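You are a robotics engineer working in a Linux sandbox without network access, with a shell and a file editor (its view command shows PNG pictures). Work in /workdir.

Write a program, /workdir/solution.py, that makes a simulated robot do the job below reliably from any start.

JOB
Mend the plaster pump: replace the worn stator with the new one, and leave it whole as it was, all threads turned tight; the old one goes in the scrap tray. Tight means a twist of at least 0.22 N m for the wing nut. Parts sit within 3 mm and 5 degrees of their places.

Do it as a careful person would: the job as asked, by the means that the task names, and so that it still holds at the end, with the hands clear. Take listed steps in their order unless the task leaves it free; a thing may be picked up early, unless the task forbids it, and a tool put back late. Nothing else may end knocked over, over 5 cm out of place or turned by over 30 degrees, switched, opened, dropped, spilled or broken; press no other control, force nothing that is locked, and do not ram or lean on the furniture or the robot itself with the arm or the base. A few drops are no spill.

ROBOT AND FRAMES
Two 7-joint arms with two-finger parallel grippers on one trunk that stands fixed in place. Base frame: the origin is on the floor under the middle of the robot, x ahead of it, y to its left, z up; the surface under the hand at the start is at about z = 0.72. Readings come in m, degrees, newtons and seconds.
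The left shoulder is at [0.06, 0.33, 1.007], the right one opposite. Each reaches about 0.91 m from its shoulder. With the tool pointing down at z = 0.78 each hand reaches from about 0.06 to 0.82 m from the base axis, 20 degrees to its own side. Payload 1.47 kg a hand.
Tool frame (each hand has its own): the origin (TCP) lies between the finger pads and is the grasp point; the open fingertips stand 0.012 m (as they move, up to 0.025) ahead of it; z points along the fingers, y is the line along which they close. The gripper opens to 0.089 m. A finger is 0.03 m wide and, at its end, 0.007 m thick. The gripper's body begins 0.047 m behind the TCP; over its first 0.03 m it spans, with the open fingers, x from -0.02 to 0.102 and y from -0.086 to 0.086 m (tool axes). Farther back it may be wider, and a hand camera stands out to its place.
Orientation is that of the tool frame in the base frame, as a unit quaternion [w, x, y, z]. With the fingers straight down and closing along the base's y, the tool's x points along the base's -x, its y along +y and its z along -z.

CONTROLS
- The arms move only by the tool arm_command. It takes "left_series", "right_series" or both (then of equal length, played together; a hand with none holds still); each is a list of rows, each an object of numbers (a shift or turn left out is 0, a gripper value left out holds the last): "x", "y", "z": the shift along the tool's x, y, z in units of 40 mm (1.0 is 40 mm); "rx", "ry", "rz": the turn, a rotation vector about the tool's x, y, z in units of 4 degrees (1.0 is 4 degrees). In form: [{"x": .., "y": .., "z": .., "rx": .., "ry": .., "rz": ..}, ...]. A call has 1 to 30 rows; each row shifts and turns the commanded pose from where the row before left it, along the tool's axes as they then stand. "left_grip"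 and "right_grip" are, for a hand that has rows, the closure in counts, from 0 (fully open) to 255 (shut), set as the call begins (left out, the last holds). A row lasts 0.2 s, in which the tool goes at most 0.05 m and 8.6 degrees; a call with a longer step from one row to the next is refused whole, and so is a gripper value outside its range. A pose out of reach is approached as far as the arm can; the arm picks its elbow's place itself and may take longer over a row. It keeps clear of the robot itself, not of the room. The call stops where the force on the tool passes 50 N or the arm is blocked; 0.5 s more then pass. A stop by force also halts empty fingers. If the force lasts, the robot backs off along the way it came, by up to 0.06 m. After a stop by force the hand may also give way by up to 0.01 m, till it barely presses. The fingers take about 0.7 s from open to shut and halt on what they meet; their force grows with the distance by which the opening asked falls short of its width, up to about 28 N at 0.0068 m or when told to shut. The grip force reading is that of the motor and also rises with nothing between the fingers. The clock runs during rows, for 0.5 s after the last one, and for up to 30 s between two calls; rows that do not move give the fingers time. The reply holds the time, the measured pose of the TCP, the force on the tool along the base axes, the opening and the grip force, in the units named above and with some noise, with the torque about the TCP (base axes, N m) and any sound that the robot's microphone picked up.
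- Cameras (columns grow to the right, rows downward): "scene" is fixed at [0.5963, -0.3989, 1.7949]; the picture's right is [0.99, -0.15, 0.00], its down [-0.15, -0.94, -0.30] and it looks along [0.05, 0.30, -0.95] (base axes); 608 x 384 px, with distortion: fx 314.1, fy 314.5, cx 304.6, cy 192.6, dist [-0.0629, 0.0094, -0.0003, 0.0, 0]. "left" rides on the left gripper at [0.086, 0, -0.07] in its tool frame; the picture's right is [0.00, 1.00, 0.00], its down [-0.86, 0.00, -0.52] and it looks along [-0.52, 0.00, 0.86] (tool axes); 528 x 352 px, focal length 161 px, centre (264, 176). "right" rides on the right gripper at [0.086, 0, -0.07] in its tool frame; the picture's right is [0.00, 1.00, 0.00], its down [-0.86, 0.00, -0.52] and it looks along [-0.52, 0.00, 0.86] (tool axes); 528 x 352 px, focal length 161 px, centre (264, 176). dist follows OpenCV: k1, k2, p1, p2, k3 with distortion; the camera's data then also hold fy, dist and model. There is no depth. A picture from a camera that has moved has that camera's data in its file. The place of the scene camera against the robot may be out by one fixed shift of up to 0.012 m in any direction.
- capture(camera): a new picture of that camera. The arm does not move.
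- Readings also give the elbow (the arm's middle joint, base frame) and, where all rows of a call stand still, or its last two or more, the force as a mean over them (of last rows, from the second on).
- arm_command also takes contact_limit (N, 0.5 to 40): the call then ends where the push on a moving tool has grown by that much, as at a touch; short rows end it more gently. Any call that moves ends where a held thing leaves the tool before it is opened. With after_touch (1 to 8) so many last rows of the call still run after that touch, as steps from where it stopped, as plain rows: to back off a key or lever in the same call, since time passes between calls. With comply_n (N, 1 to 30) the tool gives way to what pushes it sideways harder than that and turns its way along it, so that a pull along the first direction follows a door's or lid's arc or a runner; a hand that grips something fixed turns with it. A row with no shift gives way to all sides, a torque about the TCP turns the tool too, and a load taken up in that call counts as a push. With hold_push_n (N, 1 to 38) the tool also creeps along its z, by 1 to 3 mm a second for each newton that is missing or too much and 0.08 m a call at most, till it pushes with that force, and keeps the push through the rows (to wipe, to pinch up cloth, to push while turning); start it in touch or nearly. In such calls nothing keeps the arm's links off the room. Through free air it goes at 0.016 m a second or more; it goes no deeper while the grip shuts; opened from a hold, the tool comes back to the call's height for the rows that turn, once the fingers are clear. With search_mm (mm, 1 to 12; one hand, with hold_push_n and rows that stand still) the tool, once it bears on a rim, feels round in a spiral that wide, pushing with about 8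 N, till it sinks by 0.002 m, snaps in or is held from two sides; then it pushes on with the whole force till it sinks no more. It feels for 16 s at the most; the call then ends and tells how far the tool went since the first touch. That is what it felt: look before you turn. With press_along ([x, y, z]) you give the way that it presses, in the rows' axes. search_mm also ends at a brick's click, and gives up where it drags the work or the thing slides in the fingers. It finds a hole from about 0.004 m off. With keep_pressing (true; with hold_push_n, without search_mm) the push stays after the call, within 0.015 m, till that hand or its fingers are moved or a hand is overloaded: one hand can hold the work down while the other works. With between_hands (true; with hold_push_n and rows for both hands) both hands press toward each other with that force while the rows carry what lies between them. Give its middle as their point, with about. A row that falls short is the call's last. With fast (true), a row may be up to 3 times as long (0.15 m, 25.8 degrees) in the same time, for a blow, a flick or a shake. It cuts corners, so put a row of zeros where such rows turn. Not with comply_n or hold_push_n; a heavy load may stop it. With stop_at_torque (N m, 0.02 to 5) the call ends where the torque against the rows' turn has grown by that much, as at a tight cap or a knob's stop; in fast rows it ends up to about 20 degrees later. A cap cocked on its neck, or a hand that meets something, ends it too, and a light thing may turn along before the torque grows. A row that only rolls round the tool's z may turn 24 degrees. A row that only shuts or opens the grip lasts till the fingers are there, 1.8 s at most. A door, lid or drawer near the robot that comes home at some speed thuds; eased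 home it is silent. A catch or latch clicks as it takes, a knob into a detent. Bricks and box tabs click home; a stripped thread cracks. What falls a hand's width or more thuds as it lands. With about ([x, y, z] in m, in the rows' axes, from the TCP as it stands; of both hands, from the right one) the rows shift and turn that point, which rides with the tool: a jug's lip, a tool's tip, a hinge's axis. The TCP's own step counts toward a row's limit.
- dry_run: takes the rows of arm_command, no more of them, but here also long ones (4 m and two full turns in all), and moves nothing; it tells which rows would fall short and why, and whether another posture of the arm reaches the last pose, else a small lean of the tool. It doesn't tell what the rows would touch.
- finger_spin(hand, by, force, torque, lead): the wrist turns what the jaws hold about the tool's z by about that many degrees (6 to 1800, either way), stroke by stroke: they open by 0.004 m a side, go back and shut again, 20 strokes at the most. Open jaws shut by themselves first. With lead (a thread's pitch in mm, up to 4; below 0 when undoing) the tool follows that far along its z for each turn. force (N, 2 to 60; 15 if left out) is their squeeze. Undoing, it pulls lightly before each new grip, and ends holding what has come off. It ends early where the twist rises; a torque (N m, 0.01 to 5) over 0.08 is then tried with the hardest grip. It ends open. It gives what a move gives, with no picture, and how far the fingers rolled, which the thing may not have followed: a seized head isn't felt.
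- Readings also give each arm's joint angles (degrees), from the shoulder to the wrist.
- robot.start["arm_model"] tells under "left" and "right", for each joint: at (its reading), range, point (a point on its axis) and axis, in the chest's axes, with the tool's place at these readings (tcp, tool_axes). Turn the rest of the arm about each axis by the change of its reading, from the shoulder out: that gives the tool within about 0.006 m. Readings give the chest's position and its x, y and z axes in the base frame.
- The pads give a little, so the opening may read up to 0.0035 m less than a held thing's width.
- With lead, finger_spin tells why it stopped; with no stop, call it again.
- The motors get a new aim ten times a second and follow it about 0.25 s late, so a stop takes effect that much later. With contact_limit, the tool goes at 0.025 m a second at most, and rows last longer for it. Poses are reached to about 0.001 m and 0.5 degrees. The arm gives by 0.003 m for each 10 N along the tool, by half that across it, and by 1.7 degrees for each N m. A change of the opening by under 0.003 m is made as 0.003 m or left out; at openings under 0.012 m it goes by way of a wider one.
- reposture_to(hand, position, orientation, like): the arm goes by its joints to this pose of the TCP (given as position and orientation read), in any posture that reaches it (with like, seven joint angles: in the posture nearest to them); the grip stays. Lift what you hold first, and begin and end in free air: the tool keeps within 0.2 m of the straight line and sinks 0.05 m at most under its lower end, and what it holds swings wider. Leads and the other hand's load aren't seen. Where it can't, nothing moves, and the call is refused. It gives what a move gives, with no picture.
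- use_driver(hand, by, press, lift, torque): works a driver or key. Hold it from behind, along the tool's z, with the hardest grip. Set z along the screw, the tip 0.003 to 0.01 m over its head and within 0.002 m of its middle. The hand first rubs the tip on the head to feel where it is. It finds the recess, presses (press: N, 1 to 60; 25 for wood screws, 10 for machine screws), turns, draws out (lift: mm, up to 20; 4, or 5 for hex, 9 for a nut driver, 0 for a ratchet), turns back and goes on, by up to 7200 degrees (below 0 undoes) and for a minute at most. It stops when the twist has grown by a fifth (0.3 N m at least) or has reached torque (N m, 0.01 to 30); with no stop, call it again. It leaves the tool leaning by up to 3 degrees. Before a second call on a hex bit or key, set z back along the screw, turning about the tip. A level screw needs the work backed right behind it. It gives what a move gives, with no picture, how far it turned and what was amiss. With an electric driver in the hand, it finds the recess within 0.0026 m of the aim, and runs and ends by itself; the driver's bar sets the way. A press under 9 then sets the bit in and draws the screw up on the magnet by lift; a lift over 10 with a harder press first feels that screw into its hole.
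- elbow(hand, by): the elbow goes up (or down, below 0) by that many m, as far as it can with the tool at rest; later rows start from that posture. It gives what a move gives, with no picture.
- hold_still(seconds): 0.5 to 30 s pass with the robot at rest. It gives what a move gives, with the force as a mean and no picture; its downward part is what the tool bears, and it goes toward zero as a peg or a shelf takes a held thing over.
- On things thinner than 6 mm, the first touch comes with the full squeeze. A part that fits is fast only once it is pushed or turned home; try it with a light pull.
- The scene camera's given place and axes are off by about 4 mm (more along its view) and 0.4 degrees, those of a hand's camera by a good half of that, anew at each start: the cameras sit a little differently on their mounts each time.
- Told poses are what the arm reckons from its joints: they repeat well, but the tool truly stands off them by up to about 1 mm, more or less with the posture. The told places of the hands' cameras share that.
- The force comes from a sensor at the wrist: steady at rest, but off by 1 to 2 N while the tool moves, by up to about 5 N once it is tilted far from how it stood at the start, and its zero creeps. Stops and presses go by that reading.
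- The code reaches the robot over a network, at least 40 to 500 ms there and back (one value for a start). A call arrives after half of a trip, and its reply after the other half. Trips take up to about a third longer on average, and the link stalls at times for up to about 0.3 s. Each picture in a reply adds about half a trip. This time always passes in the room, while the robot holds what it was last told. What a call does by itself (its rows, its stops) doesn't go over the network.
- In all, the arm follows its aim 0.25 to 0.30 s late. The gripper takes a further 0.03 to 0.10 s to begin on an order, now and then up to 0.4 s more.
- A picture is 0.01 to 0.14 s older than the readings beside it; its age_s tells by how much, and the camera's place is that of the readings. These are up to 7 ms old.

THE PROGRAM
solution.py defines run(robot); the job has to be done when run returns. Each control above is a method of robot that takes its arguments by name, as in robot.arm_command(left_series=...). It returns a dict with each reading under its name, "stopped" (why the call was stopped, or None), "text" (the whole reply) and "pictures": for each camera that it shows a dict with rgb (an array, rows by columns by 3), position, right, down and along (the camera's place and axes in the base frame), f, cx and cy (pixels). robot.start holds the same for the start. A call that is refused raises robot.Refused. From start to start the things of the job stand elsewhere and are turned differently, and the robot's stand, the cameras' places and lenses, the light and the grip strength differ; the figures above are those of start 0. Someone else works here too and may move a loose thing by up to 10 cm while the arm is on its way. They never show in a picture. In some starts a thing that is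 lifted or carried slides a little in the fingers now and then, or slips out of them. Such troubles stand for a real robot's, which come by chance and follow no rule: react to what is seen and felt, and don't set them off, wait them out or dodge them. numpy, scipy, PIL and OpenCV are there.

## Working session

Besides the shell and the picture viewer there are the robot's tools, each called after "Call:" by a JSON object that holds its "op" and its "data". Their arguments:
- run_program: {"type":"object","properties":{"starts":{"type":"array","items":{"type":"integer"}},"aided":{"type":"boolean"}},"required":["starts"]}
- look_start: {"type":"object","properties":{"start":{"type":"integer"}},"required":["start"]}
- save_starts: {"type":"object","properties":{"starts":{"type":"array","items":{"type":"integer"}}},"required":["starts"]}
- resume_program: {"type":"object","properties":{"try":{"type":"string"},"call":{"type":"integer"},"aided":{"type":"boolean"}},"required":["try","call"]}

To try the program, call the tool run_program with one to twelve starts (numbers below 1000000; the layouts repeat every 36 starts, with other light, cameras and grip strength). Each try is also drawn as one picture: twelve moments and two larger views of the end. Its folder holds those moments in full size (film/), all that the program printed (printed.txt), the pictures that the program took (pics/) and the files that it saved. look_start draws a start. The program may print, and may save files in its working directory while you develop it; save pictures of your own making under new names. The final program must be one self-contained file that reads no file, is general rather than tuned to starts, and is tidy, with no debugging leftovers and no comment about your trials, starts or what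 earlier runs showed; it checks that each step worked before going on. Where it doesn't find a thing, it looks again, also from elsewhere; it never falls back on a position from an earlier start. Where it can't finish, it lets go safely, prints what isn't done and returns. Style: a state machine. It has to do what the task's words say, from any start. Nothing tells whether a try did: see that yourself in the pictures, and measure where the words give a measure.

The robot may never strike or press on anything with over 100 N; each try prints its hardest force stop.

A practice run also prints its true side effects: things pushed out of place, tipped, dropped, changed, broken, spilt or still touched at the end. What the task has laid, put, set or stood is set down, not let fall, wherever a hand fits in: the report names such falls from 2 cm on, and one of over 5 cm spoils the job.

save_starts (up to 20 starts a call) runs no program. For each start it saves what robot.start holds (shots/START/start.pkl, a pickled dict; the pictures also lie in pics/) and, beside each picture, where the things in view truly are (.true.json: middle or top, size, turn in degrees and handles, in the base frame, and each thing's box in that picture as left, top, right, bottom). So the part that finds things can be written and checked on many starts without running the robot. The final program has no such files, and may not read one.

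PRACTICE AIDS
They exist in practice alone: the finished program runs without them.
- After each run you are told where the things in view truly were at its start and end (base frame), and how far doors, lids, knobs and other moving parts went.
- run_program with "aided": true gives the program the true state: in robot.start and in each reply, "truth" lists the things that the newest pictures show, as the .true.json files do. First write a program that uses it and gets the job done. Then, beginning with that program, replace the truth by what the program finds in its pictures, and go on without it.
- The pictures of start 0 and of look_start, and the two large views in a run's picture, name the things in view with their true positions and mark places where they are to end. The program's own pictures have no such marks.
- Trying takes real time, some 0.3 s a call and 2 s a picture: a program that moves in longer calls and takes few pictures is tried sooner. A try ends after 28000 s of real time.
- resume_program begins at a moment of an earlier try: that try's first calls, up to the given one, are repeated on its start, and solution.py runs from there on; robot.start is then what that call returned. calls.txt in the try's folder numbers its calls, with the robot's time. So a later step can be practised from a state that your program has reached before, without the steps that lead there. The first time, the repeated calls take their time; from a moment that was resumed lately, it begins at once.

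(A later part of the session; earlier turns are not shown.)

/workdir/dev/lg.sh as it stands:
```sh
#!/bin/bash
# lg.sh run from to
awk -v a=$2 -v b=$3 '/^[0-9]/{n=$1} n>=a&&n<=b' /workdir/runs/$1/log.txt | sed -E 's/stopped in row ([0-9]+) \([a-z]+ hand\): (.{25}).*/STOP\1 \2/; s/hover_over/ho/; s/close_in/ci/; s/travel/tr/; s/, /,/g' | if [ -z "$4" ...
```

Call:
{"op": "run_program", "data": {"starts": [25,26,27,28,29,30,31,32], "aided": true}}

```text
start 25: the program ran to its end; ended at 1643 s after 625 calls; force stops 0; side effects: none; picture: runs/021_start25/film.png
truly, at the start (base frame, m): new stator middle [0.785, -0.08, 0.77], turned -2.0 degrees; outlet flange middle [0.658, -0.141, 0.869], turned -45.0 degrees; wing nut middle [0.617, -0.1, 0.867], turned -45.0 degrees; wing nut middle [0.699, -0.182, 0.867], turned -45.0 degrees; worn stator middle [0.658, -0.141, 0.796], turned -45.0 degrees; worm scrap top [0.598, 0.067, 0.724], turned -57.0 degrees; scrap tray middle [0.598, 0.067, 0.737], turned -57.0 degrees
truly, at the end (base frame, m): new stator middle [0.657, -0.142, 0.796], turned 178.0 degrees; outlet flange middle [0.658, -0.142, 0.869], turned -45.0 degrees; wing nut middle [0.617, -0.1, 0.867], turned -115.0 degrees; wing nut middle [0.699, -0.182, 0.867], turned -105.0 degrees; worn stator middle [0.597, 0.069, 0.774], turned 15.0 degrees; worm scrap top [0.598, 0.067, 0.724], turned -57.0 degrees; caulking gun trigger middle [0.405, 0.616, 0.845], turned to -0.0 degrees (shut 0.0, open 24.0)
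truly, parts that move: caulking gun trigger turns from 0 (shut) to 24 (open) degrees: -0 at the start, -0 to -0 on the way, -0 at the end
[94 t265] inject flange 12 15
[94 t273] lift_flange: the part slipped out of the fingers
[128 t362] inject new stator 10 13
[128 t369] fit_stator: the part slipped out of the fingers
[169 t465] inject shift flange 0.046
[171 t468] fit_flange: the flange is not where it was
[186 t526] fit_flange: the part slipped in the fingers
[226 t623] start_nut: the part slipped out of the fingers
[244 t681] start_nut: the part slipped out of the fingers
[256 t726] start_nut: the wing nut is not where it was
[270 t771] start_nut: the fingers met something on the way to the wing nut
[287 t837] retrieve: the wing nut is not where it was
[297 t872] retrieve: the wing nut is not where it was
[389 t1073] start_nut: the part slipped in the fingers
[390 t1076] recover: the part slipped out of the fingers
[465 t1295] start_nut: the part slipped out of the fingers
[579 t1579] nut tightened to 0.44 N m
[592 t1599] nut tightened to 0.35 N m
[600 t1612] nut tightened to 0.48 N m
[608 t1624] nut tightened to 0.34 N m
[619 t1643] the pump is mended
calls 619 pics 89 clock 1642.7 real 2488

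start 26: the program ran to its end; ended at 704 s after 275 calls; force stops 1, the hardest at 50 N; side effects: none; picture: runs/021_start26/film.png
truly, at the start (base frame, m): new stator middle [0.655, 0.031, 0.77], turned 135.0 degrees; outlet flange middle [0.615, 0.215, 0.869], turned 0.0 degrees; wing nut middle [0.557, 0.215, 0.867], turned 0.0 degrees; wing nut middle [0.673, 0.215, 0.867], turned 0.0 degrees; worn stator middle [0.615, 0.215, 0.796], turned 0.0 degrees; worm scrap top [0.392, 0.251, 0.724], turned -5.0 degrees; scrap tray middle [0.392, 0.251, 0.737], turned -5.0 degrees; pump leaflet middle [0.661, 0.568, 0.853], turned -5.0 degrees
truly, at the end (base frame, m): new stator middle [0.578, 0.149, 0.76], turned 161.0 degrees; outlet flange middle [0.49, 0.089, 0.747], turned -10.0 degrees; worn stator middle [0.374, 0.254, 0.774], turned 160.0 degrees; worm scrap top [0.374, 0.253, 0.724], turned -4.0 degrees; scrap tray middle [0.374, 0.253, 0.737], turned -4.0 degrees; socket cover middle [0.895, 0.17, 0.727], turned 0.0 degrees
[106 t281] scrap_stator: the part slipped out of the fingers
[123 t321] inject worn stator 10 17
[123 t328] scrap_stator: the part slipped out of the fingers
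[159 t404] inject new stator 9 14
[159 t411] fit_stator: the part slipped out of the fingers
[180 t472] retrieve: the fingers met something on the way to the new stator
[193 t512] retrieve: the arm does not get there
[204 t548] retrieve: the arm was stopped (stopped in row 9 (left hand): the force on the tool passed its limit at 50 N (the readings are from after the stop); the commanded pose is now the measured one)
[243 t654] retrieve: the arm does not get there
[248 t664] recover: the arm does not get there
[250 t666] unwind: it found no way there; nothing moved
[252 t669] recover: the arm does not get there
[254 t670] unwind: it found no way there; nothing moved
[256 t673] recover: the arm does not get there
[258 t674] unwind: it found no way there; nothing moved
[260 t676] recover: the arm does not get there
[262 t677] unwind: it found no way there; nothing moved
[264 t680] recover: the arm does not get there
[264 t680] not done: new stator fitted, flange on, nuts tight
calls 269 pics 44 clock 703.6 real 960

start 27: the program ran to its end; ended at 1239 s after 396 calls; force stops 1, the hardest at 50 N; side effects: none; picture: runs/021_start27/film.png
truly, at the start (base frame, m): new stator middle [0.492, 0.459, 0.77], turned -74.0 degrees; outlet flange middle [0.565, 0.365, 0.869], turned 0.0 degrees; wing nut middle [0.507, 0.365, 0.867], turned 0.0 degrees; wing nut middle [0.623, 0.365, 0.867], turned 0.0 degrees; worn stator middle [0.565, 0.365, 0.796], turned 0.0 degrees; worm scrap top [0.351, 0.344, 0.724], turned -8.0 degrees; scrap tray middle [0.351, 0.344, 0.737], turned -8.0 degrees
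truly, at the end (base frame, m): new stator middle [0.566, 0.365, 0.796], turned -165.0 degrees; outlet flange middle [0.566, 0.365, 0.869], turned -180.0 degrees; wing nut middle [0.577, 0.244, 0.728], turned -88.0 degrees; wing nut middle [0.666, 0.239, 0.731], turned -29.0 degrees; worn stator middle [0.35, 0.345, 0.774], turned 3.0 degrees; worm scrap top [0.351, 0.344, 0.724], turned -8.0 degrees; scrap tray middle [0.351, 0.344, 0.737], turned -8.0 degrees
[93 t264] lift_flange: the part slipped out of the fingers
[109 t322] inject worn stator 4 17
[109 t328] scrap_stator: the part slipped out of the fingers
[159 t434] inject flange 3 11
[159 t441] fit_flange: the part slipped out of the fingers
[200 t541] inject shift wing nut 0.045
[202 t545] start_nut: the wing nut is not where it was
[219 t620] retrieve: the wing nut is not where it was
[229 t662] retrieve: the wing nut is not where it was
[262 t765] retrieve: the arm was stopped (stopped in row 1 (left hand): the force on the tool passed its limit at 50 N (the readings are from after the stop); the commanded pose is now the measured one)
[277 t813] retrieve: the fingers did not close on the part
[291 t861] retrieve: the fingers met something on the way to the wing nut
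[308 t925] retrieve: the wing nut is not where it was
[323 t966] retrieve: the hand cannot get at the wing nut
[342 t1059] retrieve: the wing nut is not where it was
[355 t1099] retrieve: the fingers met something on the way to the wing nut
[365 t1142] retrieve: the wing nut is not where it was
[377 t1188] retrieve: the wing nut is not where it was
[388 t1230] retrieve: the wing nut is not where it was
[388 t1230] not done: nuts tight
calls 390 pics 95 clock 1238.9 real 1881

start 28: the program ran to its end; ended at 417 s after 149 calls; force stops 0; side effects: none; picture: runs/021_start28/film.png
truly, at the start (base frame, m): new stator middle [0.75, -0.298, 0.77], turned 27.0 degrees; outlet flange middle [0.658, -0.141, 0.869], turned -45.0 degrees; wing nut middle [0.617, -0.1, 0.867], turned -45.0 degrees; wing nut middle [0.699, -0.182, 0.867], turned -45.0 degrees; worn stator middle [0.658, -0.141, 0.796], turned -45.0 degrees; worm scrap top [0.497, -0.027, 0.724], turned -41.0 degrees; scrap tray middle [0.497, -0.027, 0.737], turned -41.0 degrees
truly, at the end (base frame, m): new stator middle [0.75, -0.298, 0.77], turned 27.0 degrees; outlet flange middle [0.658, -0.141, 0.869], turned -45.0 degrees; wing nut middle [0.57, -0.233, 0.731], turned -17.0 degrees; wing nut middle [0.699, -0.182, 0.867], turned -45.0 degrees; worn stator middle [0.658, -0.141, 0.796], turned -45.0 degrees; worm scrap top [0.497, -0.027, 0.724], turned -41.0 degrees; caulking gun trigger middle [0.405, 0.616, 0.845], turned to -0.0 degrees (shut 0.0, open 24.0)
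truly, parts that move: caulking gun trigger turns from 0 (shut) to 24 (open) degrees: -0 at the start, -0 to -0 on the way, -0 at the end
[44 t126] inject wing nut 14 30
[44 t135] unscrew_nut: the part slipped out of the fingers
[88 t283] unscrew_nut: the arm does not get there
[93 t298] unscrew_nut: the arm does not get there
[97 t307] unscrew_nut: the arm does not get there
[101 t317] unscrew_nut: the arm does not get there
[105 t326] unscrew_nut: the arm does not get there
[109 t336] unscrew_nut: the arm does not get there
[113 t344] unscrew_nut: the arm does not get there
[117 t353] unscrew_nut: the arm does not get there
[121 t361] unscrew_nut: the arm does not get there
[125 t370] unscrew_nut: the arm does not get there
[129 t380] unscrew_nut: the arm does not get there
[133 t388] unscrew_nut: the arm does not get there
[137 t396] unscrew_nut: the arm does not get there
[141 t406] unscrew_nut: the arm does not get there
[145 t416] unscrew_nut: the arm does not get there
[145 t416] not done: worn stator in the tray, new stator fitted, nuts tight
calls 146 pics 14 clock 417.3 real 468

start 29: the program ran to its end; ended at 751 s after 311 calls; force stops 0; side effects: none; picture: runs/021_start29/film.png
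truly, at the start (base frame, m): new stator middle [0.59, -0.265, 0.77], turned 130.0 degrees; outlet flange middle [0.658, -0.141, 0.869], turned -45.0 degrees; wing nut middle [0.617, -0.1, 0.867], turned -45.0 degrees; wing nut middle [0.699, -0.182, 0.867], turned -45.0 degrees; worn stator middle [0.658, -0.141, 0.796], turned -45.0 degrees; worm scrap top [0.441, -0.071, 0.724], turned -40.0 degrees; scrap tray middle [0.441, -0.071, 0.737], turned -40.0 degrees
truly, at the end (base frame, m): new stator middle [0.658, -0.142, 0.796], turned 166.0 degrees; outlet flange middle [0.658, -0.141, 0.869], turned -45.0 degrees; wing nut middle [0.617, -0.1, 0.867], turned 67.0 degrees; wing nut middle [0.699, -0.182, 0.867], turned 74.0 degrees; worn stator middle [0.439, -0.07, 0.774], turned 15.0 degrees; worm scrap top [0.441, -0.071, 0.724], turned -40.0 degrees; caulking gun trigger middle [0.405, 0.615, 0.845], turned to -0.0 degrees (shut 0.0, open 24.0)
truly, parts that move: caulking gun trigger turns from 0 (shut) to 24 (open) degrees: -0 at the start, -0 to -0 on the way, -0 at the end
[114 t293] inject shift new stator 0.085
[116 t299] fit_stator: the new stator is not where it was
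[261 t676] nut tightened to 0.35 N m
[284 t708] nut tightened to 0.40 N m
[292 t720] nut tightened to 0.45 N m
[300 t733] nut tightened to 0.44 N m
[311 t751] the pump is mended
calls 311 pics 28 clock 751.0 real 1042

start 30: the program ran to its end; ended at 3696 s after 1928 calls; force stops 0; side effects: none; picture: runs/021_start30/film.png
truly, at the start (base frame, m): new stator middle [0.713, -0.001, 0.77], turned 52.0 degrees; outlet flange middle [0.658, -0.141, 0.869], turned -45.0 degrees; wing nut middle [0.617, -0.1, 0.867], turned -45.0 degrees; wing nut middle [0.699, -0.182, 0.867], turned -45.0 degrees; worn stator middle [0.658, -0.141, 0.796], turned -45.0 degrees; worm scrap top [0.478, 0.001, 0.724], turned -50.0 degrees; scrap tray middle [0.478, 0.001, 0.737], turned -50.0 degrees
truly, at the end (base frame, m): new stator middle [0.658, -0.14, 0.796], turned -9.0 degrees; outlet flange middle [0.658, -0.141, 0.869], turned -45.0 degrees; wing nut middle [0.617, -0.1, 0.867], turned 66.0 degrees; wing nut middle [0.699, -0.182, 0.867], turned -106.0 degrees; worn stator middle [0.478, 0.004, 0.748], turned -53.0 degrees; worm scrap top [0.478, 0.001, 0.724], turned -50.0 degrees; caulking gun trigger middle [0.405, 0.616, 0.845], turned to -0.0 degrees (shut 0.0, open 24.0)
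truly, parts that move: caulking gun trigger turns from 0 (shut) to 24 (open) degrees: -0 at the start, -0 to -0 on the way, -0 at the end
[81 t230] inject wing nut 19 26
[81 t239] unscrew_nut: the part slipped out of the fingers
[111 t319] inject worn stator 7 19
[111 t326] scrap_stator: the part slipped out of the fingers
[127 t364] inject shift worn stator 0.09
[129 t390] scrap_stator: the worn stator is not where it was
[185 t514] fit_flange: the part slipped in the fingers
[212 t554] start_nut: the wing nut is not where it was
[658 t1310] start_nut: the part slipped in the fingers
[659 t1313] recover: the part slipped out of the fingers
[1034 t1956] start_nut: the part slipped in the fingers
[1035 t1958] recover: the part slipped out of the fingers
[1661 t3010] start_nut: the part slipped out of the fingers
[1673 t3054] start_nut: the wing nut is not where it was
[1690 t3109] start_nut: the part slipped out of the fingers
[1698 t3122] retrieve: the arm does not get there
[1730 t3208] start_nut: the part slipped out of the fingers
[1792 t3400] start_nut: the part slipped out of the fingers
[1880 t3632] nut tightened to 0.39 N m
[1895 t3654] nut tightened to 0.34 N m
[1903 t3666] nut tightened to 0.55 N m
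[1911 t3678] nut tightened to 0.33 N m
[1922 t3696] the pump is mended
calls 1922 pics 187 clock 3696.2 real 5356

start 31: the program ran to its end; ended at 1039 s after 359 calls; force stops 0; side effects: worm worn was dropped, not set down; picture: runs/021_start31/film.png
truly, at the start (base frame, m): new stator middle [0.768, 0.107, 0.77], turned -67.0 degrees; outlet flange middle [0.615, 0.215, 0.869], turned 0.0 degrees; wing nut middle [0.557, 0.215, 0.867], turned 0.0 degrees; wing nut middle [0.673, 0.215, 0.867], turned 0.0 degrees; worn stator middle [0.615, 0.215, 0.796], turned 0.0 degrees; worm scrap top [0.408, 0.228, 0.724], turned 7.0 degrees; scrap tray middle [0.408, 0.228, 0.737], turned 7.0 degrees
truly, at the end (base frame, m): new stator middle [0.615, 0.215, 0.796], turned 115.0 degrees; outlet flange middle [0.614, 0.215, 0.869], turned -1.0 degrees; wing nut middle [0.557, 0.215, 0.867], turned 34.0 degrees; wing nut middle [0.673, 0.215, 0.867], turned 40.0 degrees; worn stator middle [0.404, 0.21, 0.749], turned -82.0 degrees; worm scrap top [0.408, 0.228, 0.724], turned 7.0 degrees
[106 t318] inject worn stator 10 16
[106 t326] scrap_stator: the part slipped out of the fingers
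[124 t376] inject new stator 2 16
[124 t383] fit_stator: the part slipped out of the fingers
[193 t579] start_nut: the wing nut is not where it was
[305 t950] nut tightened to 0.37 N m
[326 t987] nut tightened to 0.36 N m
[334 t1002] nut tightened to 0.43 N m
[342 t1018] nut tightened to 0.46 N m
[353 t1039] the pump is mended
calls 353 pics 39 clock 1039.0 real 1329

start 32: the program ran to its end; ended at 925 s after 315 calls; force stops 0; side effects: worm worn was dropped, not set down; picture: runs/021_start32/film.png
truly, at the start (base frame, m): new stator middle [0.652, 0.305, 0.77], turned 162.0 degrees; outlet flange middle [0.615, 0.415, 0.869], turned 0.0 degrees; wing nut middle [0.557, 0.415, 0.867], turned 0.0 degrees; wing nut middle [0.673, 0.415, 0.867], turned 0.0 degrees; worn stator middle [0.615, 0.415, 0.796], turned 0.0 degrees; worm scrap top [0.376, 0.454, 0.724], turned -2.0 degrees; scrap tray middle [0.376, 0.454, 0.737], turned -2.0 degrees
truly, at the end (base frame, m): new stator middle [0.372, 0.453, 0.774], turned -117.0 degrees; outlet flange middle [0.664, 0.541, 0.747], turned 0.0 degrees; wing nut middle [0.539, 0.292, 0.731], turned -120.0 degrees; wing nut middle [0.445, 0.215, 0.731], turned 36.0 degrees; worn stator middle [0.557, 0.416, 0.796], turned -1.0 degrees; worm scrap top [0.375, 0.46, 0.724], turned 0.0 degrees; scrap tray middle [0.375, 0.46, 0.737], turned 0.0 degrees
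[80 t246] inject wing nut 4 13
[80 t253] unscrew_nut: the part slipped out of the fingers
[118 t387] retrieve: the part slipped in the fingers
[152 t487] inject worn stator 7 18
[152 t494] scrap_stator: the part slipped out of the fingers
[187 t584] fit_stator: the new stator is not where it was
[237 t724] retrieve: the hand cannot get at the new stator
[308 t911] retrieve: the new stator is not to be found
[308 t911] not done: new stator fitted, flange on, nuts tight
calls 309 pics 81 clock 924.4 real 1286
```

```bash
cd /workdir; dev/lg.sh 021_start28 44 98 j | grep -v "PIC\|screw/roll" | cut -c1-260; grep "^88 " runs/021_start28/log.txt
```

```text
44 t135 unscrew_nut/park/put_down/tr r30 [0.5909,-0.1677,0.9457] h12.3 l0 F [0.0,-0.1,0.2] T0.00 o0.0000 J [20,17,-3,99,2,64,4] INJECTED DROP 
      # {'wing ': [([0.548,-0.187,0.728],-159.0,120),([0.699,-0.182,0.867],-45.0,0)]}
!!! unscrew_nut: the part slipped out of the fingers
45 t136 recover/release/jaws r2 [0.5909,-0.1677,0.9457] h12.3 l0 F [0.0,0.1,0.3] T0.00 o0.0240 J [20,17,-3,99,2,64,4]  
46 t138 recover/back_off r2 [0.5906,-0.1675,0.9704] h12.3 l1 F [0.1,0.1,0.3] T-0.01 o0.0240 J [20,16,-3,96,1,68,4]  
47 t142 retrieve/find/scan/tr r19 [0.5902,-0.1668,0.9701] h-103.1 l0 F [0.2,-0.1,0.2] T0.00 o0.0240 J [30,17,-15,96,4,68,117]  
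48 t144 retrieve/find/scan/jaws r2 [0.5902,-0.1669,0.9702] h-103.1 l0 F [0.2,0.0,0.3] T0.00 o0.0888 J [30,17,-15,96,4,68,117]  
50 t147 retrieve/find/scan/roll r6 [0.5898,-0.1673,0.9696] h17.2 l0 F [0.4,-0.1,0.3] T0.00 o0.0888 J [18,16,-1,96,0,68,0]  
52 t149 retrieve/find/scan/roll r6 [0.5903,-0.167,0.9701] h137.1 l0 F [0.2,-0.1,-0.2] T0.00 o0.0888 J [9,16,9,96,-3,68,-118]  
54 t179 retrieve/pick/ci/tr r19 [0.5682,-0.2456,0.7814] h111.1 l55 F [0.1,0.0,-0.1] T0.01 o0.0888 J [-14,46,6,93,42,79,-143]  
56 t181 retrieve/pick/ci/align r1 [0.5698,-0.2459,0.7823] h111.1 l55 F [0.2,-0.2,0.3] T0.01 o0.0888 J [-14,46,6,92,42,79,-142]  
57 t182 retrieve/pick/ci/align r1 [0.5697,-0.2447,0.781] h111.0 l55 F [0.0,0.0,0.1] T0.00 o0.0888 J [-14,46,6,92,42,79,-142]  
58 t185 retrieve/pick/ci r12 [0.5518,-0.199,0.7473] h111.1 l55 F [0.0,0.0,0.3] T0.00 o0.0627 J [-11,46,9,98,44,71,-144]  
59 t187 retrieve/pick/take/jaws r2 [0.5518,-0.1993,0.7469] h111.0 l55 F [0.0,0.1,0.4] T0.01 o0.0387 J [-11,46,9,98,44,71,-144]  
      # {'wing ': [([0.547,-0.187,0.728],-159.0,119),([0.699,-0.182,0.867],-45.0,0)]}
60 t190 retrieve/pick/feel r7 [0.552,-0.1989,0.7772] h111.2 l55 F [0.2,0.2,-0.1] T0.04 o0.0387 J [-12,43,9,99,44,73,-142]  
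      # {'wing ': [([0.547,-0.187,0.758],-159.0,119),([0.699,-0.182,0.867],-45.0,0)]}
61 t196 retrieve/park/put_down/tr r22 [0.547,-0.214,0.796] h29.9 l32 F [0.2,0.1,0.2] T0.00 o0.0387 J [-2,18,23,132,96,0,-109]  
      # {'wing ': [([0.552,-0.212,0.773],120.0,97),([0.699,-0.182,0.867],-45.0,0)]}
62 t198 retrieve/park/put_down/align r1 [0.5466,-0.2146,0.7806] h29.9 l32 F [0.3,-0.2,0.3] T0.03 o0.0387 J [0,21,20,129,107,0,-120]  
      # {'wing ': [([0.551,-0.213,0.758],120.0,97),([0.699,-0.182,0.867],-45.0,0)]}
63 t199 retrieve/park/put_down/align r1 [0.5466,-0.2146,0.7806] h29.9 l32 F [0.3,-0.2,0.3] T0.03 o0.0387 J [0,21,20,129,107,0,-120]  
64 t203 retrieve/park/put_down/feel r28 [0.5462,-0.214,0.7514] h29.9 l32 F [0.4,0.0,0.3] T0.02 o0.0387 J [8,25,10,126,121,3,-134] STOP17 the force on the tool cha
      # {'wing ': [([0.551,-0.212,0.728],120.0,97),([0.699,-0.182,0.867],-45.0,0)]}
65 t204 retrieve/park/put_down/let_go/release/jaws r2 [0.5474,-0.2143,0.7513] h29.9 l32 F [0.4,-0.2,0.0] T0.04 o0.0627 J [8,25,11,126,121,3,-134]  
      # {'wing ': [([0.554,-0.214,0.728],120.0,90),([0.699,-0.182,0.867],-45.0,0)]}
66 t207 retrieve/park/put_down/let_go/back_off r3 [0.5199,-0.2288,0.8029] h29.9 l32 F [0.1,-0.2,0.1] T0.02 o0.0627 J [0,12,19,138,102,3,-114]  
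67 t213 retrieve/find/scan/tr r24 [0.5519,-0.2112,0.9708] h133.3 l0 F [0.1,-0.4,0.1] T0.00 o0.0627 J [-2,7,16,108,-2,65,-118]  
68 t214 retrieve/find/scan/jaws r2 [0.5519,-0.2113,0.9708] h133.3 l0 F [0.2,-0.4,0.1] T0.00 o0.0888 J [-2,7,16,108,-2,65,-118]  
70 t217 retrieve/find/scan/roll r6 [0.5517,-0.2115,0.971] h13.0 l0 F [-0.1,0.4,0.0] T0.00 o0.0888 J [5,7,10,108,-1,65,2]  
72 t219 retrieve/find/scan/roll r6 [0.5521,-0.211,0.9707] h-107.0 l0 F [-0.5,0.0,-0.1] T0.00 o0.0888 J [11,7,3,108,0,65,121]  
74 t251 retrieve/pick/ci/tr r30 [0.5088,-0.2411,0.792] h31.4 l45 F [0.1,-0.1,0.5] T0.02 o0.0888 J [125,-36,-124,158,-3,-35,-43]  
76 t253 retrieve/pick/ci/align r1 [0.5072,-0.2383,0.7917] h27.4 l45 F [-0.2,0.2,0.5] T-0.01 o0.0888 J [130,-35,-125,159,3,-39,-42]  
77 t254 retrieve/pick/ci/align r1 [0.5071,-0.2379,0.7919] h26.9 l45 F [0.1,-0.3,0.2] T0.04 o0.0888 J [130,-35,-125,159,4,-40,-42]  
78 t257 retrieve/pick/ci r12 [0.5449,-0.2191,0.7493] h27.0 l45 F [0.0,0.1,0.4] T0.00 o0.0627 J [142,-47,-133,148,7,-42,-47]  
79 t259 retrieve/pick/take/jaws r2 [0.5444,-0.2183,0.749] h27.0 l44 F [0.0,-0.4,0.5] T0.04 o0.0387 J [142,-46,-133,148,8,-42,-47]  
80 t261 retrieve/pick/feel r7 [0.5443,-0.2186,0.7789] h27.0 l44 F [0.2,-0.2,0.0] T0.04 o0.0387 J [139,-40,-129,150,10,-38,-45]  
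      # {'wing ': [([0.554,-0.214,0.758],120.0,90),([0.699,-0.182,0.867],-45.0,0)]}
81 t270 retrieve/park/put_down/tr r30 [0.5694,-0.2468,0.864] h-90.3 l30 F [0.1,0.0,0.2] T0.00 o0.0387 J [141,-71,-100,75,137,-70,-62]  
      # {'wing ': [([0.569,-0.23,0.848],-16.0,16),([0.699,-0.182,0.867],-45.0,0)]}
82 t271 retrieve/park/put_down/tr r3 [0.5694,-0.2469,0.7932] h-90.3 l30 F [0.3,0.0,0.0] T0.01 o0.0387 J [141,-76,-105,77,135,-64,-64]  
      # {'wing ': [([0.569,-0.23,0.777],-16.0,16),([0.699,-0.182,0.867],-45.0,0)]}
83 t272 retrieve/park/put_down/align r1 [0.5696,-0.2468,0.7795] h-90.2 l30 F [0.2,-0.4,0.0] T0.01 o0.0387 J [141,-77,-106,77,134,-63,-64]  
      # {'wing ': [([0.569,-0.23,0.763],-16.0,16),([0.699,-0.182,0.867],-45.0,0)]}
84 t273 retrieve/park/put_down/align r1 [0.5697,-0.2469,0.7778] h-90.2 l30 F [0.2,-0.2,0.2] T0.00 o0.0387 J [141,-77,-106,77,134,-63,-64]  
      # {'wing ': [([0.569,-0.23,0.761],-16.0,16),([0.699,-0.182,0.867],-45.0,0)]}
85 t278 retrieve/park/put_down/feel r28 [0.5696,-0.2464,0.7498] h-90.3 l30 F [0.1,0.3,0.8] T0.00 o0.0387 J [141,-80,-107,77,131,-61,-65] STOP17 the force on the tool cha
      # {'wing ': [([0.569,-0.23,0.733],-16.0,16),([0.699,-0.182,0.867],-45.0,0)]}
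86 t279 retrieve/park/put_down/let_go/release/jaws r2 [0.5696,-0.2463,0.7497] h-90.2 l30 F [0.1,0.3,0.5] T-0.01 o0.0632 J [141,-80,-107,77,131,-61,-65]  
      # {'wing ': [([0.57,-0.233,0.731],-17.0,0),([0.699,-0.182,0.867],-45.0,0)]}
87 t281 retrieve/park/put_down/let_go/back_off r3 [0.5694,-0.2776,0.8017] h-90.4 l30 F [0.0,-0.2,0.2] T-0.01 o0.0632 J [138,-77,-102,76,133,-67,-66]  
88 t283 unscrew_nut/ci/tr r17 [0.5954,-0.2573,0.9537] h-81.1 l24 F [0.3,0.0,0.3] T0.00 o0.0632 J [168,-68,-119,27,149,-96,-84]  ['right hand out of reach,approached as far as the arm can: row 8 (row 8: joint 6 at its end (1 is at 
!!! unscrew_nut: the arm does not get there
89 t285 unwind/feel r10 [0.5935,-0.2572,0.9623] h-81.1 l24 F [0.2,0.0,0.8] T0.00 o0.0632 J [167,-65,-124,30,154,-94,-85]  ['right hand out of reach,approached as far as the arm can: row 3 (row 3: joint 6 at its end (1 is at the sh
90 t287 unwind/stow r4 [0.4603,-0.2765,1.0795] h-81.3 l24 F [0.2,-0.6,0.5] T-0.01 o0.0632 J [128,-40,-95,80,162,-86,-72]  
91 t292 unwind/stow/home r0 [0.3004,-0.36,1.1998] h-7.2 l0 F [-0.3,0.4,0.2] T-0.01 o0.0632 J [-6,-38,-1,110,0,107,1]  
92 t293 recover/back_off r1 [0.3007,-0.3595,1.2002] h-7.2 l0 F [-0.3,0.3,0.3] T-0.01 o0.0632 J [-6,-38,-1,110,0,108,1]  
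93 t298 unscrew_nut/ci/tr r27 [0.6021,-0.2242,1.2005] h101.8 l0 F [-0.4,0.5,0.5] T0.00 o0.0632 J [11,39,2,19,-2,122,-90]  ['right hand out of reach,approached as far as the arm can: row 16 (row 16: the arm is stretched; short by 0
!!! unscrew_nut: the arm does not get there
94 t300 unwind/feel r1 [0.6023,-0.2233,1.1993] h101.8 l0 F [-0.2,0.0,0.4] T-0.01 o0.0632 J [11,40,2,17,-2,122,-90]  
95 t303 unwind/stow/home r0 [0.2996,-0.3603,1.1994] h-7.2 l0 F [-0.2,0.1,0.5] T0.00 o0.0632 J [-7,-38,0,111,0,107,0]  
96 t304 recover/back_off r1 [0.2999,-0.3603,1.1994] h-7.1 l0 F [-0.1,0.0,0.4] T0.00 o0.0632 J [-7,-38,0,111,0,107,0]  
97 t307 unscrew_nut/ci/tr r19 [0.6038,-0.2231,1.1975] h-35.9 l0 F [-0.1,0.2,0.0] T-0.01 o0.0632 J [7,38,15,22,-10,121,50]  ['right hand out of reach,approached as far as the arm can: row 10 (row 10: the arm is stretched; short by 
!!! unscrew_nut: the arm does not get there
98 t308 unwind/feel r1 [0.6036,-0.2231,1.1976] h-35.7 l0 F [-0.2,0.2,-0.1] T-0.01 o0.0632 J [7,38,15,22,-10,121,50]  
88 t283 unscrew_nut/close_in/travel r17 [0.5954, -0.2573, 0.9537] h-81.1 l24 F [0.3, 0.0, 0.3] T0.00 o0.0632 J [168, -68, -119, 27, 149, -96, -84]  ['right hand out of reach, approached as far as the arm can: row 8 (row 8: joint 6 at its end (1 is at the shoulder); short by 0.016 m and 5.0 degrees)']
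```

```bash
cd /workdir; dev/lg.sh 021_start26 102 252 j | grep -v "PIC\|scan/roll\|align\|scan/jaws" | cut -c1-215
```

```text
103 t276 scrap_stator/pick/ci r12 [0.6156,0.2179,0.8311] h-15.2 l15 F [-0.4,0.0,0.1] T0.01 o0.0749 J [8,20,3,120,0,25,-5]  
104 t278 scrap_stator/pick/take/jaws r2 [0.6158,0.2175,0.8313] h-15.3 l15 F [-2.0,-1.8,0.4] T0.02 o0.0483 J [8,20,4,120,0,25,-5]  
      # {'worn ': [([0.616,0.216,0.796],0.0,0)]}
105 t280 scrap_stator/pick/feel r7 [0.6157,0.2176,0.859] h-15.3 l15 F [-2.4,-2.3,-4.6] T0.01 o0.0483 J [8,17,4,119,1,29,-5]  
      # {'worn ': [([0.616,0.216,0.824],0.0,0)]}
106 t281 scrap_stator/tr r17 [0.6159,0.2176,0.9675] h-15.2 l15 F [-0.5,-0.3,0.1] T0.01 o0.0000 J [7,8,4,112,1,45,-5] STOP4 the held thing left the t
      # {'worn ': [([0.615,0.215,0.796],0.0,0)]}
!!! scrap_stator: the part slipped out of the fingers
107 t283 recover/release/jaws r2 [0.6159,0.2176,0.9675] h-15.2 l15 F [-0.5,-0.2,0.0] T0.01 o0.0239 J [7,8,4,112,1,45,-5]  
108 t283 recover/back_off r1 [0.6155,0.2182,0.9694] h-15.2 l15 F [-0.2,-0.2,0.0] T0.01 o0.0239 J [7,8,4,112,1,45,-5]  
109 t288 retrieve/find/scan/tr r21 [0.6166,0.2175,0.97] h-131.6 l0 F [-0.3,0.0,0.4] T0.01 o0.0239 J [-2,19,16,92,-5,69,-117]  
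116 t313 scrap_stator/pick/ci/tr r22 [0.6014,0.2208,0.8897] h-12.1 l15 F [-0.6,-0.1,0.1] T0.01 o0.0889 J [13,12,-1,121,1,32,-2]  
120 t318 scrap_stator/pick/ci r12 [0.6168,0.2168,0.8308] h-12.1 l15 F [-0.5,0.0,0.4] T0.01 o0.0737 J [12,21,-1,120,2,25,-2]  
121 t319 scrap_stator/pick/take/jaws r2 [0.6168,0.2166,0.8306] h-12.2 l15 F [-0.4,0.0,0.4] T0.03 o0.0486 J [12,21,-1,120,2,25,-2]  
      # {'worn ': [([0.615,0.216,0.796],1.0,0)]}
122 t321 scrap_stator/pick/feel r7 [0.6169,0.2173,0.8608] h-12.2 l15 F [-0.6,-0.1,-3.9] T0.00 o0.0486 J [12,17,-1,119,1,29,-2]  
      # {'worn ': [([0.615,0.216,0.826],1.0,0)]}
!!! inject worn stator 10 17
123 t328 scrap_stator/tr r17 [0.4175,0.2496,0.9905] h-10.6 l15 F [-0.4,0.0,0.2] T0.00 o0.0000 J [15,-33,-2,148,-2,50,4] INJECTED DROP 
      # {'worn ': [([0.489,0.267,0.77],-92.0,0)],'worm ': [([0.374,0.253,0.724],-4.0,None)]}
!!! scrap_stator: the part slipped out of the fingers
124 t329 recover/release/jaws r2 [0.4175,0.2496,0.9905] h-10.6 l15 F [-0.3,0.0,0.2] T0.01 o0.0239 J [15,-33,-2,148,-2,50,4]  
125 t330 recover/back_off r1 [0.4175,0.2496,0.9905] h-10.6 l15 F [-0.4,0.1,0.2] T0.00 o0.0239 J [15,-33,-2,148,-2,50,4]  
126 t335 retrieve/find/scan/tr r21 [0.417,0.25,0.9695] h107.2 l0 F [-0.4,-0.1,0.0] T0.01 o0.0239 J [-9,-21,20,136,8,64,113]  
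133 t366 scrap_stator/pick/ci/tr r30 [0.4883,0.2683,0.9703] h88.1 l0 F [-0.1,-0.1,0.4] T0.00 o0.0889 J [1,-7,7,124,1,63,95]  
134 t368 scrap_stator/pick/ci/tr r5 [0.4909,0.2685,0.8647] h95.8 l0 F [0.0,0.2,0.2] T0.01 o0.0889 J [1,2,7,133,0,45,104]  
138 t373 scrap_stator/pick/ci r12 [0.4897,0.2689,0.804] h95.8 l0 F [-0.4,0.0,0.3] T0.00 o0.0741 J [1,9,7,136,-2,35,105]  
139 t374 scrap_stator/pick/take/jaws r2 [0.4899,0.2689,0.8041] h95.8 l0 F [-0.8,0.2,0.6] T-0.01 o0.0498 J [1,9,7,136,-2,35,105]  
      # {'worn ': [([0.49,0.267,0.77],-92.0,0)]}
140 t376 scrap_stator/pick/feel r7 [0.49,0.2689,0.8342] h95.8 l0 F [-0.4,0.1,-3.9] T0.00 o0.0498 J [1,5,7,135,-1,40,105]  
      # {'worn ': [([0.489,0.267,0.8],-92.0,0)]}
141 t381 scrap_stator/tr r20 [0.3753,0.2559,0.9081] h-7.8 l0 F [-0.3,0.2,-3.9] T-0.01 o0.0486 J [14,-25,0,151,0,54,6]  
      # {'worn ': [([0.374,0.256,0.873],160.0,0)]}
143 t383 scrap_stator/put_down/tr r6 [0.3761,0.2557,0.8527] h-7.7 l0 F [-0.2,-0.1,-3.3] T0.01 o0.0486 J [14,-18,0,156,0,42,6]  
      # {'worn ': [([0.374,0.255,0.817],160.0,0)]}
      # {'worn ': [([0.374,0.256,0.817],160.0,0)]}
      # {'worn ': [([0.374,0.254,0.803],160.0,0)]}
      # {'worn ': [([0.375,0.253,0.803],160.0,0)]}
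147 t389 scrap_stator/put_down/feel r28 [0.3761,0.2537,0.8095] h-8.3 l0 F [-0.9,0.5,-2.3] T0.00 o0.0486 J [14,-10,0,158,0,32,6] STOP18 the force on the tool cha
      # {'worn ': [([0.374,0.254,0.774],160.0,0)]}
148 t390 scrap_stator/put_down/let_go/release/jaws r2 [0.3761,0.2537,0.8095] h-8.3 l0 F [-0.5,0.1,0.5] T0.00 o0.0726 J [14,-10,0,158,0,32,6]  
149 t392 scrap_stator/put_down/let_go/back_off r4 [0.3758,0.2529,0.8699] h-8.3 l0 F [-0.3,0.0,0.7] T-0.01 o0.0726 J [14,-20,0,154,0,46,6]  
151 t395 fit_stator/fit/pick/ci/tr r12 [0.6556,0.0318,0.8647] h-30.2 l0 F [-0.3,0.0,0.8] T0.00 o0.0730 J [22,45,7,68,-5,67,-1]  
155 t400 fit_stator/fit/pick/ci r12 [0.6557,0.0336,0.8048] h-30.2 l0 F [-0.6,0.1,0.5] T0.00 o0.0726 J [23,49,6,71,-6,60,-1]  
156 t402 fit_stator/fit/pick/take/jaws r2 [0.656,0.0337,0.8051] h-30.2 l0 F [-1.4,-0.9,0.4] T0.01 o0.0483 J [22,49,6,71,-6,60,-1]  
      # {'new s': [([0.656,0.032,0.77],135.0,0)]}
157 t404 fit_stator/fit/pick/feel r7 [0.6561,0.0337,0.8353] h-30.2 l0 F [-0.2,0.0,-3.9] T0.00 o0.0483 J [22,47,6,70,-5,64,-1]  
      # {'new s': [([0.656,0.032,0.8],135.0,0)]}
!!! inject new stator 9 14
159 t411 fit_stator/fit/over_seat/tr r14 [0.6217,0.1895,0.9628] h-17.1 l1 F [-0.4,0.0,0.5] T-0.01 o0.0000 J [12,22,2,90,-2,69,-2] INJECTED DROP 
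      # {'new s': [([0.694,0.065,0.745],1.0,90)]}
!!! fit_stator: the part slipped out of the fingers
160 t412 recover/release/jaws r2 [0.6217,0.1895,0.9628] h-17.1 l1 F [-0.5,0.0,0.4] T0.00 o0.0239 J [12,22,2,90,-2,69,-2]  
161 t413 recover/back_off r1 [0.6218,0.1895,0.97] h-17.1 l1 F [-0.4,0.0,0.3] T0.00 o0.0239 J [12,21,3,89,-2,70,-2]  
162 t417 retrieve/find/scan/tr r19 [0.6228,0.1901,0.9696] h-133.7 l0 F [-0.4,0.2,0.5] T0.00 o0.0239 J [-1,22,18,89,-7,70,-115]  
169 t443 retrieve/find/scan/tr r8 [0.625,0.0513,0.9697] h93.7 l0 F [-0.4,0.4,0.4] T-0.01 o0.0889 J [31,33,-7,72,4,76,118]  
176 t469 retrieve/pick/ci/tr r18 [0.6952,0.1235,0.8012] h-89.5 l30 F [0.0,0.1,0.6] T0.00 o0.0889 J [-11,51,29,82,11,47,-89]  
180 t472 retrieve/pick/ci r12 [0.6954,0.1249,0.8014] h-89.1 l30 F [5.0,-0.2,-1.0] T-0.45 o0.0737 J [-11,50,29,83,11,46,-89] STOP3 the force on the tool cha
!!! retrieve: the fingers met something on the way to the new stator
181 t473 recover/back_off r2 [0.6918,0.1438,0.835] h-88.7 l30 F [-0.3,0.0,0.4] T0.02 o0.0737 J [-14,46,30,85,12,49,-89]  
182 t477 retrieve/find/scan/tr r17 [0.6386,0.0875,0.969] h-142.2 l0 F [-0.5,0.3,0.5] T-0.01 o0.0737 J [2,35,31,72,-18,77,-110]  
189 t508 retrieve/pick/ci/tr r30 [0.6768,0.1236,0.9692] h-89.2 l33 F [-0.4,0.6,0.2] T0.00 o0.0889 J [-18,25,35,98,18,41,-93]  
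190 t510 retrieve/pick/ci/tr r5 [0.6777,0.1175,0.8092] h-89.9 l33 F [0.6,-5.5,7.8] T-0.04 o0.0889 J [-14,41,32,104,16,22,-100]  
!!! retrieve: the arm does not get there
194 t513 unwind/feel r30 [0.6759,0.1166,0.8096] h-90.1 l32 F [-0.8,-0.2,0.7] T0.05 o0.0889 J [-14,41,33,103,16,23,-99] STOP4 the force on the tool cha
195 t514 recover/back_off r2 [0.6669,0.1372,0.843] h-89.8 l33 F [-0.9,-0.1,0.1] T0.06 o0.0889 J [-19,35,35,106,17,26,-100]  
196 t518 retrieve/find/scan/tr r17 [0.6428,0.0887,0.9702] h-142.8 l1 F [-0.4,0.4,0.4] T0.00 o0.0889 J [2,37,32,70,-19,78,-110]  
203 t545 retrieve/pick/ci/tr r30 [0.6906,0.1326,0.9707] h-72.1 l49 F [-0.6,0.0,0.4] T0.06 o0.0889 J [-36,36,54,98,26,38,-84]  
204 t548 retrieve/pick/ci/tr r9 [0.7018,0.1358,0.8404] h-89.6 l52 F [0.1,-0.4,0.9] T0.00 o0.0889 J [-30,59,48,82,16,50,-101] STOP9 the force on the tool pas
!!! retrieve: the arm was stopped (STOP9 the force on the tool pas
205 t549 recover/back_off r2 [0.7002,0.1671,0.865] h-89.8 l53 F [-0.5,-0.2,0.1] T0.06 o0.0889 J [-34,57,49,83,17,54,-102]  ['stops so far: 1,the hardest at 50 N']
206 t554 retrieve/find/scan/tr r20 [0.6409,0.0908,0.9712] h-142.5 l1 F [-0.1,-0.1,0.7] T0.00 o0.0889 J [-5,38,42,72,-24,78,-107]  ['stops so far: 1,the hardest at 50 N']
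213 t582 retrieve/pick/ci/tr r30 [0.6941,0.0949,0.8465] h-89.4 l1 F [-0.6,0.3,-0.3] T0.01 o0.0889 J [3,52,30,65,-24,68,-58]  ['stops so far: 1,the hardest at 50 N']
214 t584 retrieve/pick/ci/tr r1 [0.6952,0.0947,0.8078] h-89.4 l1 F [-0.3,0.1,0.4] T-0.01 o0.0889 J [3,55,29,66,-25,64,-58]  ['stops so far: 1,the hardest at 50 N']
218 t590 retrieve/pick/ci r13 [0.6945,0.0955,0.7443] h-89.4 l0 F [-0.3,0.1,0.6] T0.00 o0.0737 J [4,60,26,67,-27,59,-56]  ['stops so far: 1,the hardest at 50 N']
219 t592 retrieve/pick/take/jaws r2 [0.6942,0.0956,0.744] h-89.4 l0 F [-0.2,-0.1,0.6] T0.00 o0.0479 J [4,60,26,67,-27,59,-56]  ['stops so far: 1,the hardest at 50 N']
      # {'new s': [([0.694,0.065,0.744],1.0,90)]}
220 t594 retrieve/pick/feel r7 [0.6941,0.0957,0.7749] h-89.4 l0 F [-0.5,0.2,-4.0] T-0.01 o0.0479 J [4,58,27,67,-26,62,-57]  ['stops so far: 1,the hardest at 50 N']
      # {'new s': [([0.694,0.065,0.775],1.0,90)]}
221 t597 retrieve/park/put_down/tr r11 [0.6319,0.094,0.7896] h-72.8 l0 F [-0.2,0.4,-3.9] T0.00 o0.0479 J [1,44,27,88,-24,53,-36]  ['stops so far: 1,the hardest at 50 N']
      # {'new s': [([0.64,0.065,0.789],17.0,90)]}
      # {'new s': [([0.64,0.066,0.776],17.0,90)]}
      # {'new s': [([0.639,0.064,0.774],17.0,90)]}
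225 t604 retrieve/park/put_down/feel r28 [0.6316,0.0938,0.7442] h-72.8 l0 F [-0.4,0.0,-3.0] T-0.01 o0.0479 J [2,49,26,89,-25,48,-36] STOP16 the force on the tool cha
      # {'new s': [([0.639,0.065,0.744],17.0,90)]}
226 t605 retrieve/park/put_down/let_go/release/jaws r2 [0.6316,0.0938,0.7442] h-72.8 l0 F [-0.5,0.5,0.1] T0.00 o0.0714 J [2,49,26,89,-25,48,-36]  ['stops so far: 1,the hardest at 50 N']
227 t606 retrieve/park/put_down/let_go/back_off r3 [0.6313,0.0933,0.8043] h-72.8 l0 F [-0.3,0.3,0.1] T-0.01 o0.0714 J [1,43,28,89,-22,54,-37]  ['stops so far: 1,the hardest at 50 N']
228 t610 retrieve/find/scan/tr r16 [0.6344,0.0707,0.9698] h-144.1 l0 F [-0.5,0.4,0.3] T0.00 o0.0714 J [-2,39,41,71,-25,79,-107]  ['stops so far: 1,the hardest at 50 N']
235 t638 retrieve/pick/ci/tr r30 [0.6241,0.122,0.886] h-72.7 l30 F [-0.4,0.1,0.3] T0.02 o0.0885 J [-16,24,33,110,22,35,-77]  ['stops so far: 1,the hardest at 50 N']
236 t640 retrieve/pick/ci/tr r2 [0.6241,0.1216,0.8025] h-72.9 l30 F [-0.5,0.0,0.6] T0.03 o0.0889 J [-14,34,32,112,22,24,-81]  ['stops so far: 1,the hardest at 50 N']
240 t644 retrieve/pick/ci r12 [0.6316,0.0934,0.7486] h-73.3 l30 F [-0.5,0.4,0.5] T0.02 o0.0749 J [-9,44,30,108,20,19,-80]  ['stops so far: 1,the hardest at 50 N']
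241 t646 retrieve/pick/take/jaws r2 [0.6321,0.0931,0.749] h-72.9 l30 F [-0.6,0.0,0.3] T-0.02 o0.0483 J [-9,44,29,107,20,19,-80]  ['stops so far: 1,the hardest at 50 N']
242 t648 retrieve/pick/feel r7 [0.6316,0.0934,0.7788] h-73.0 l30 F [-0.5,0.2,-3.8] T0.03 o0.0483 J [-9,40,30,108,20,22,-78]  ['stops so far: 1,the hardest at 50 N']
      # {'new s': [([0.639,0.065,0.774],17.0,90)]}
243 t654 retrieve/park/put_down/tr r30 [0.6238,0.0408,0.9005] h-1.0 l18 F [-0.5,0.4,-4.0] T0.01 o0.0483 J [22,65,7,26,2,106,25]  ['left hand out of reach,approached as far as the arm can: row 22 (row 22: the arm is 
      # {'new s': [([0.639,0.04,0.876],77.0,138)]}
!!! retrieve: the arm does not get there
244 t655 unwind/feel r20 [0.6218,0.0424,0.9104] h-1.0 l18 F [-0.4,0.2,-3.7] T0.02 o0.0483 J [23,66,7,23,2,108,26]  ['left hand out of reach,approached as far as the arm can: row 3 (row 3: the arm is stretched; short
      # {'new s': [([0.637,0.041,0.886],77.0,138)]}
245 t657 unwind/stow r6 [0.4808,0.1127,1.0802] h-1.0 l18 F [-0.2,0.1,-3.7] T0.00 o0.0483 J [17,15,8,78,6,104,24]  ['stops so far: 1,the hardest at 50 N']
      # {'new s': [([0.496,0.112,1.055],77.0,138)]}
246 t659 unwind/stow/home r0 [0.3,0.3599,1.1997] h7.0 l0 F [-0.3,0.2,-3.7] T-0.01 o0.0483 J [-7,-38,0,110,0,108,0]  ['stops so far: 1,the hardest at 50 N']
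      # {'new s': [([0.322,0.362,1.181],89.0,120)]}
247 t660 recover/feel r1 [0.3005,0.3597,1.1997] h7.0 l0 F [-0.3,0.1,-4.0] T-0.01 o0.0483 J [-6,-38,0,110,0,108,0]  ['stops so far: 1,the hardest at 50 N']
      # {'new s': [([0.323,0.362,1.181],89.0,120)]}
248 t664 recover/park/put_down/tr r30 [0.5265,0.1207,1.2006] h45.7 l42 F [-0.5,-0.2,-3.6] T0.03 o0.0483 J [1,45,20,21,32,132,81]  ['left hand out of reach,approached as far as the arm can: row 14 (row 14: the arm is
      # {'new s': [([0.529,0.122,1.17],121.0,170)]}
!!! recover: the arm does not get there
249 t666 unwind/feel r1 [0.5264,0.121,1.2003] h45.6 l42 F [-0.4,-0.1,-3.8] T0.03 o0.0483 J [1,45,20,21,32,132,81]  ['stops so far: 1,the hardest at 50 N']
!!! unwind: it found no way there; nothing moved
251 t667 recover/feel r1 [0.5264,0.121,1.2003] h45.6 l42 F [-0.3,-0.1,-3.8] T0.02 o0.0483 J [1,45,20,21,32,132,81]  ['stops so far: 1,the hardest at 50 N']
252 t669 recover/park/put_down/tr r20 [0.5321,0.1114,1.1991] h47.3 l44 F [0.0,-0.8,-4.4] T-0.01 o0.0483 J [0,47,24,21,30,130,84]  ['left hand out of reach,approached as far as the arm can: row 3 (row 3: the arm is s
      # {'new s': [([0.534,0.112,1.169],122.0,172)]}
!!! recover: the arm does not get there
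```

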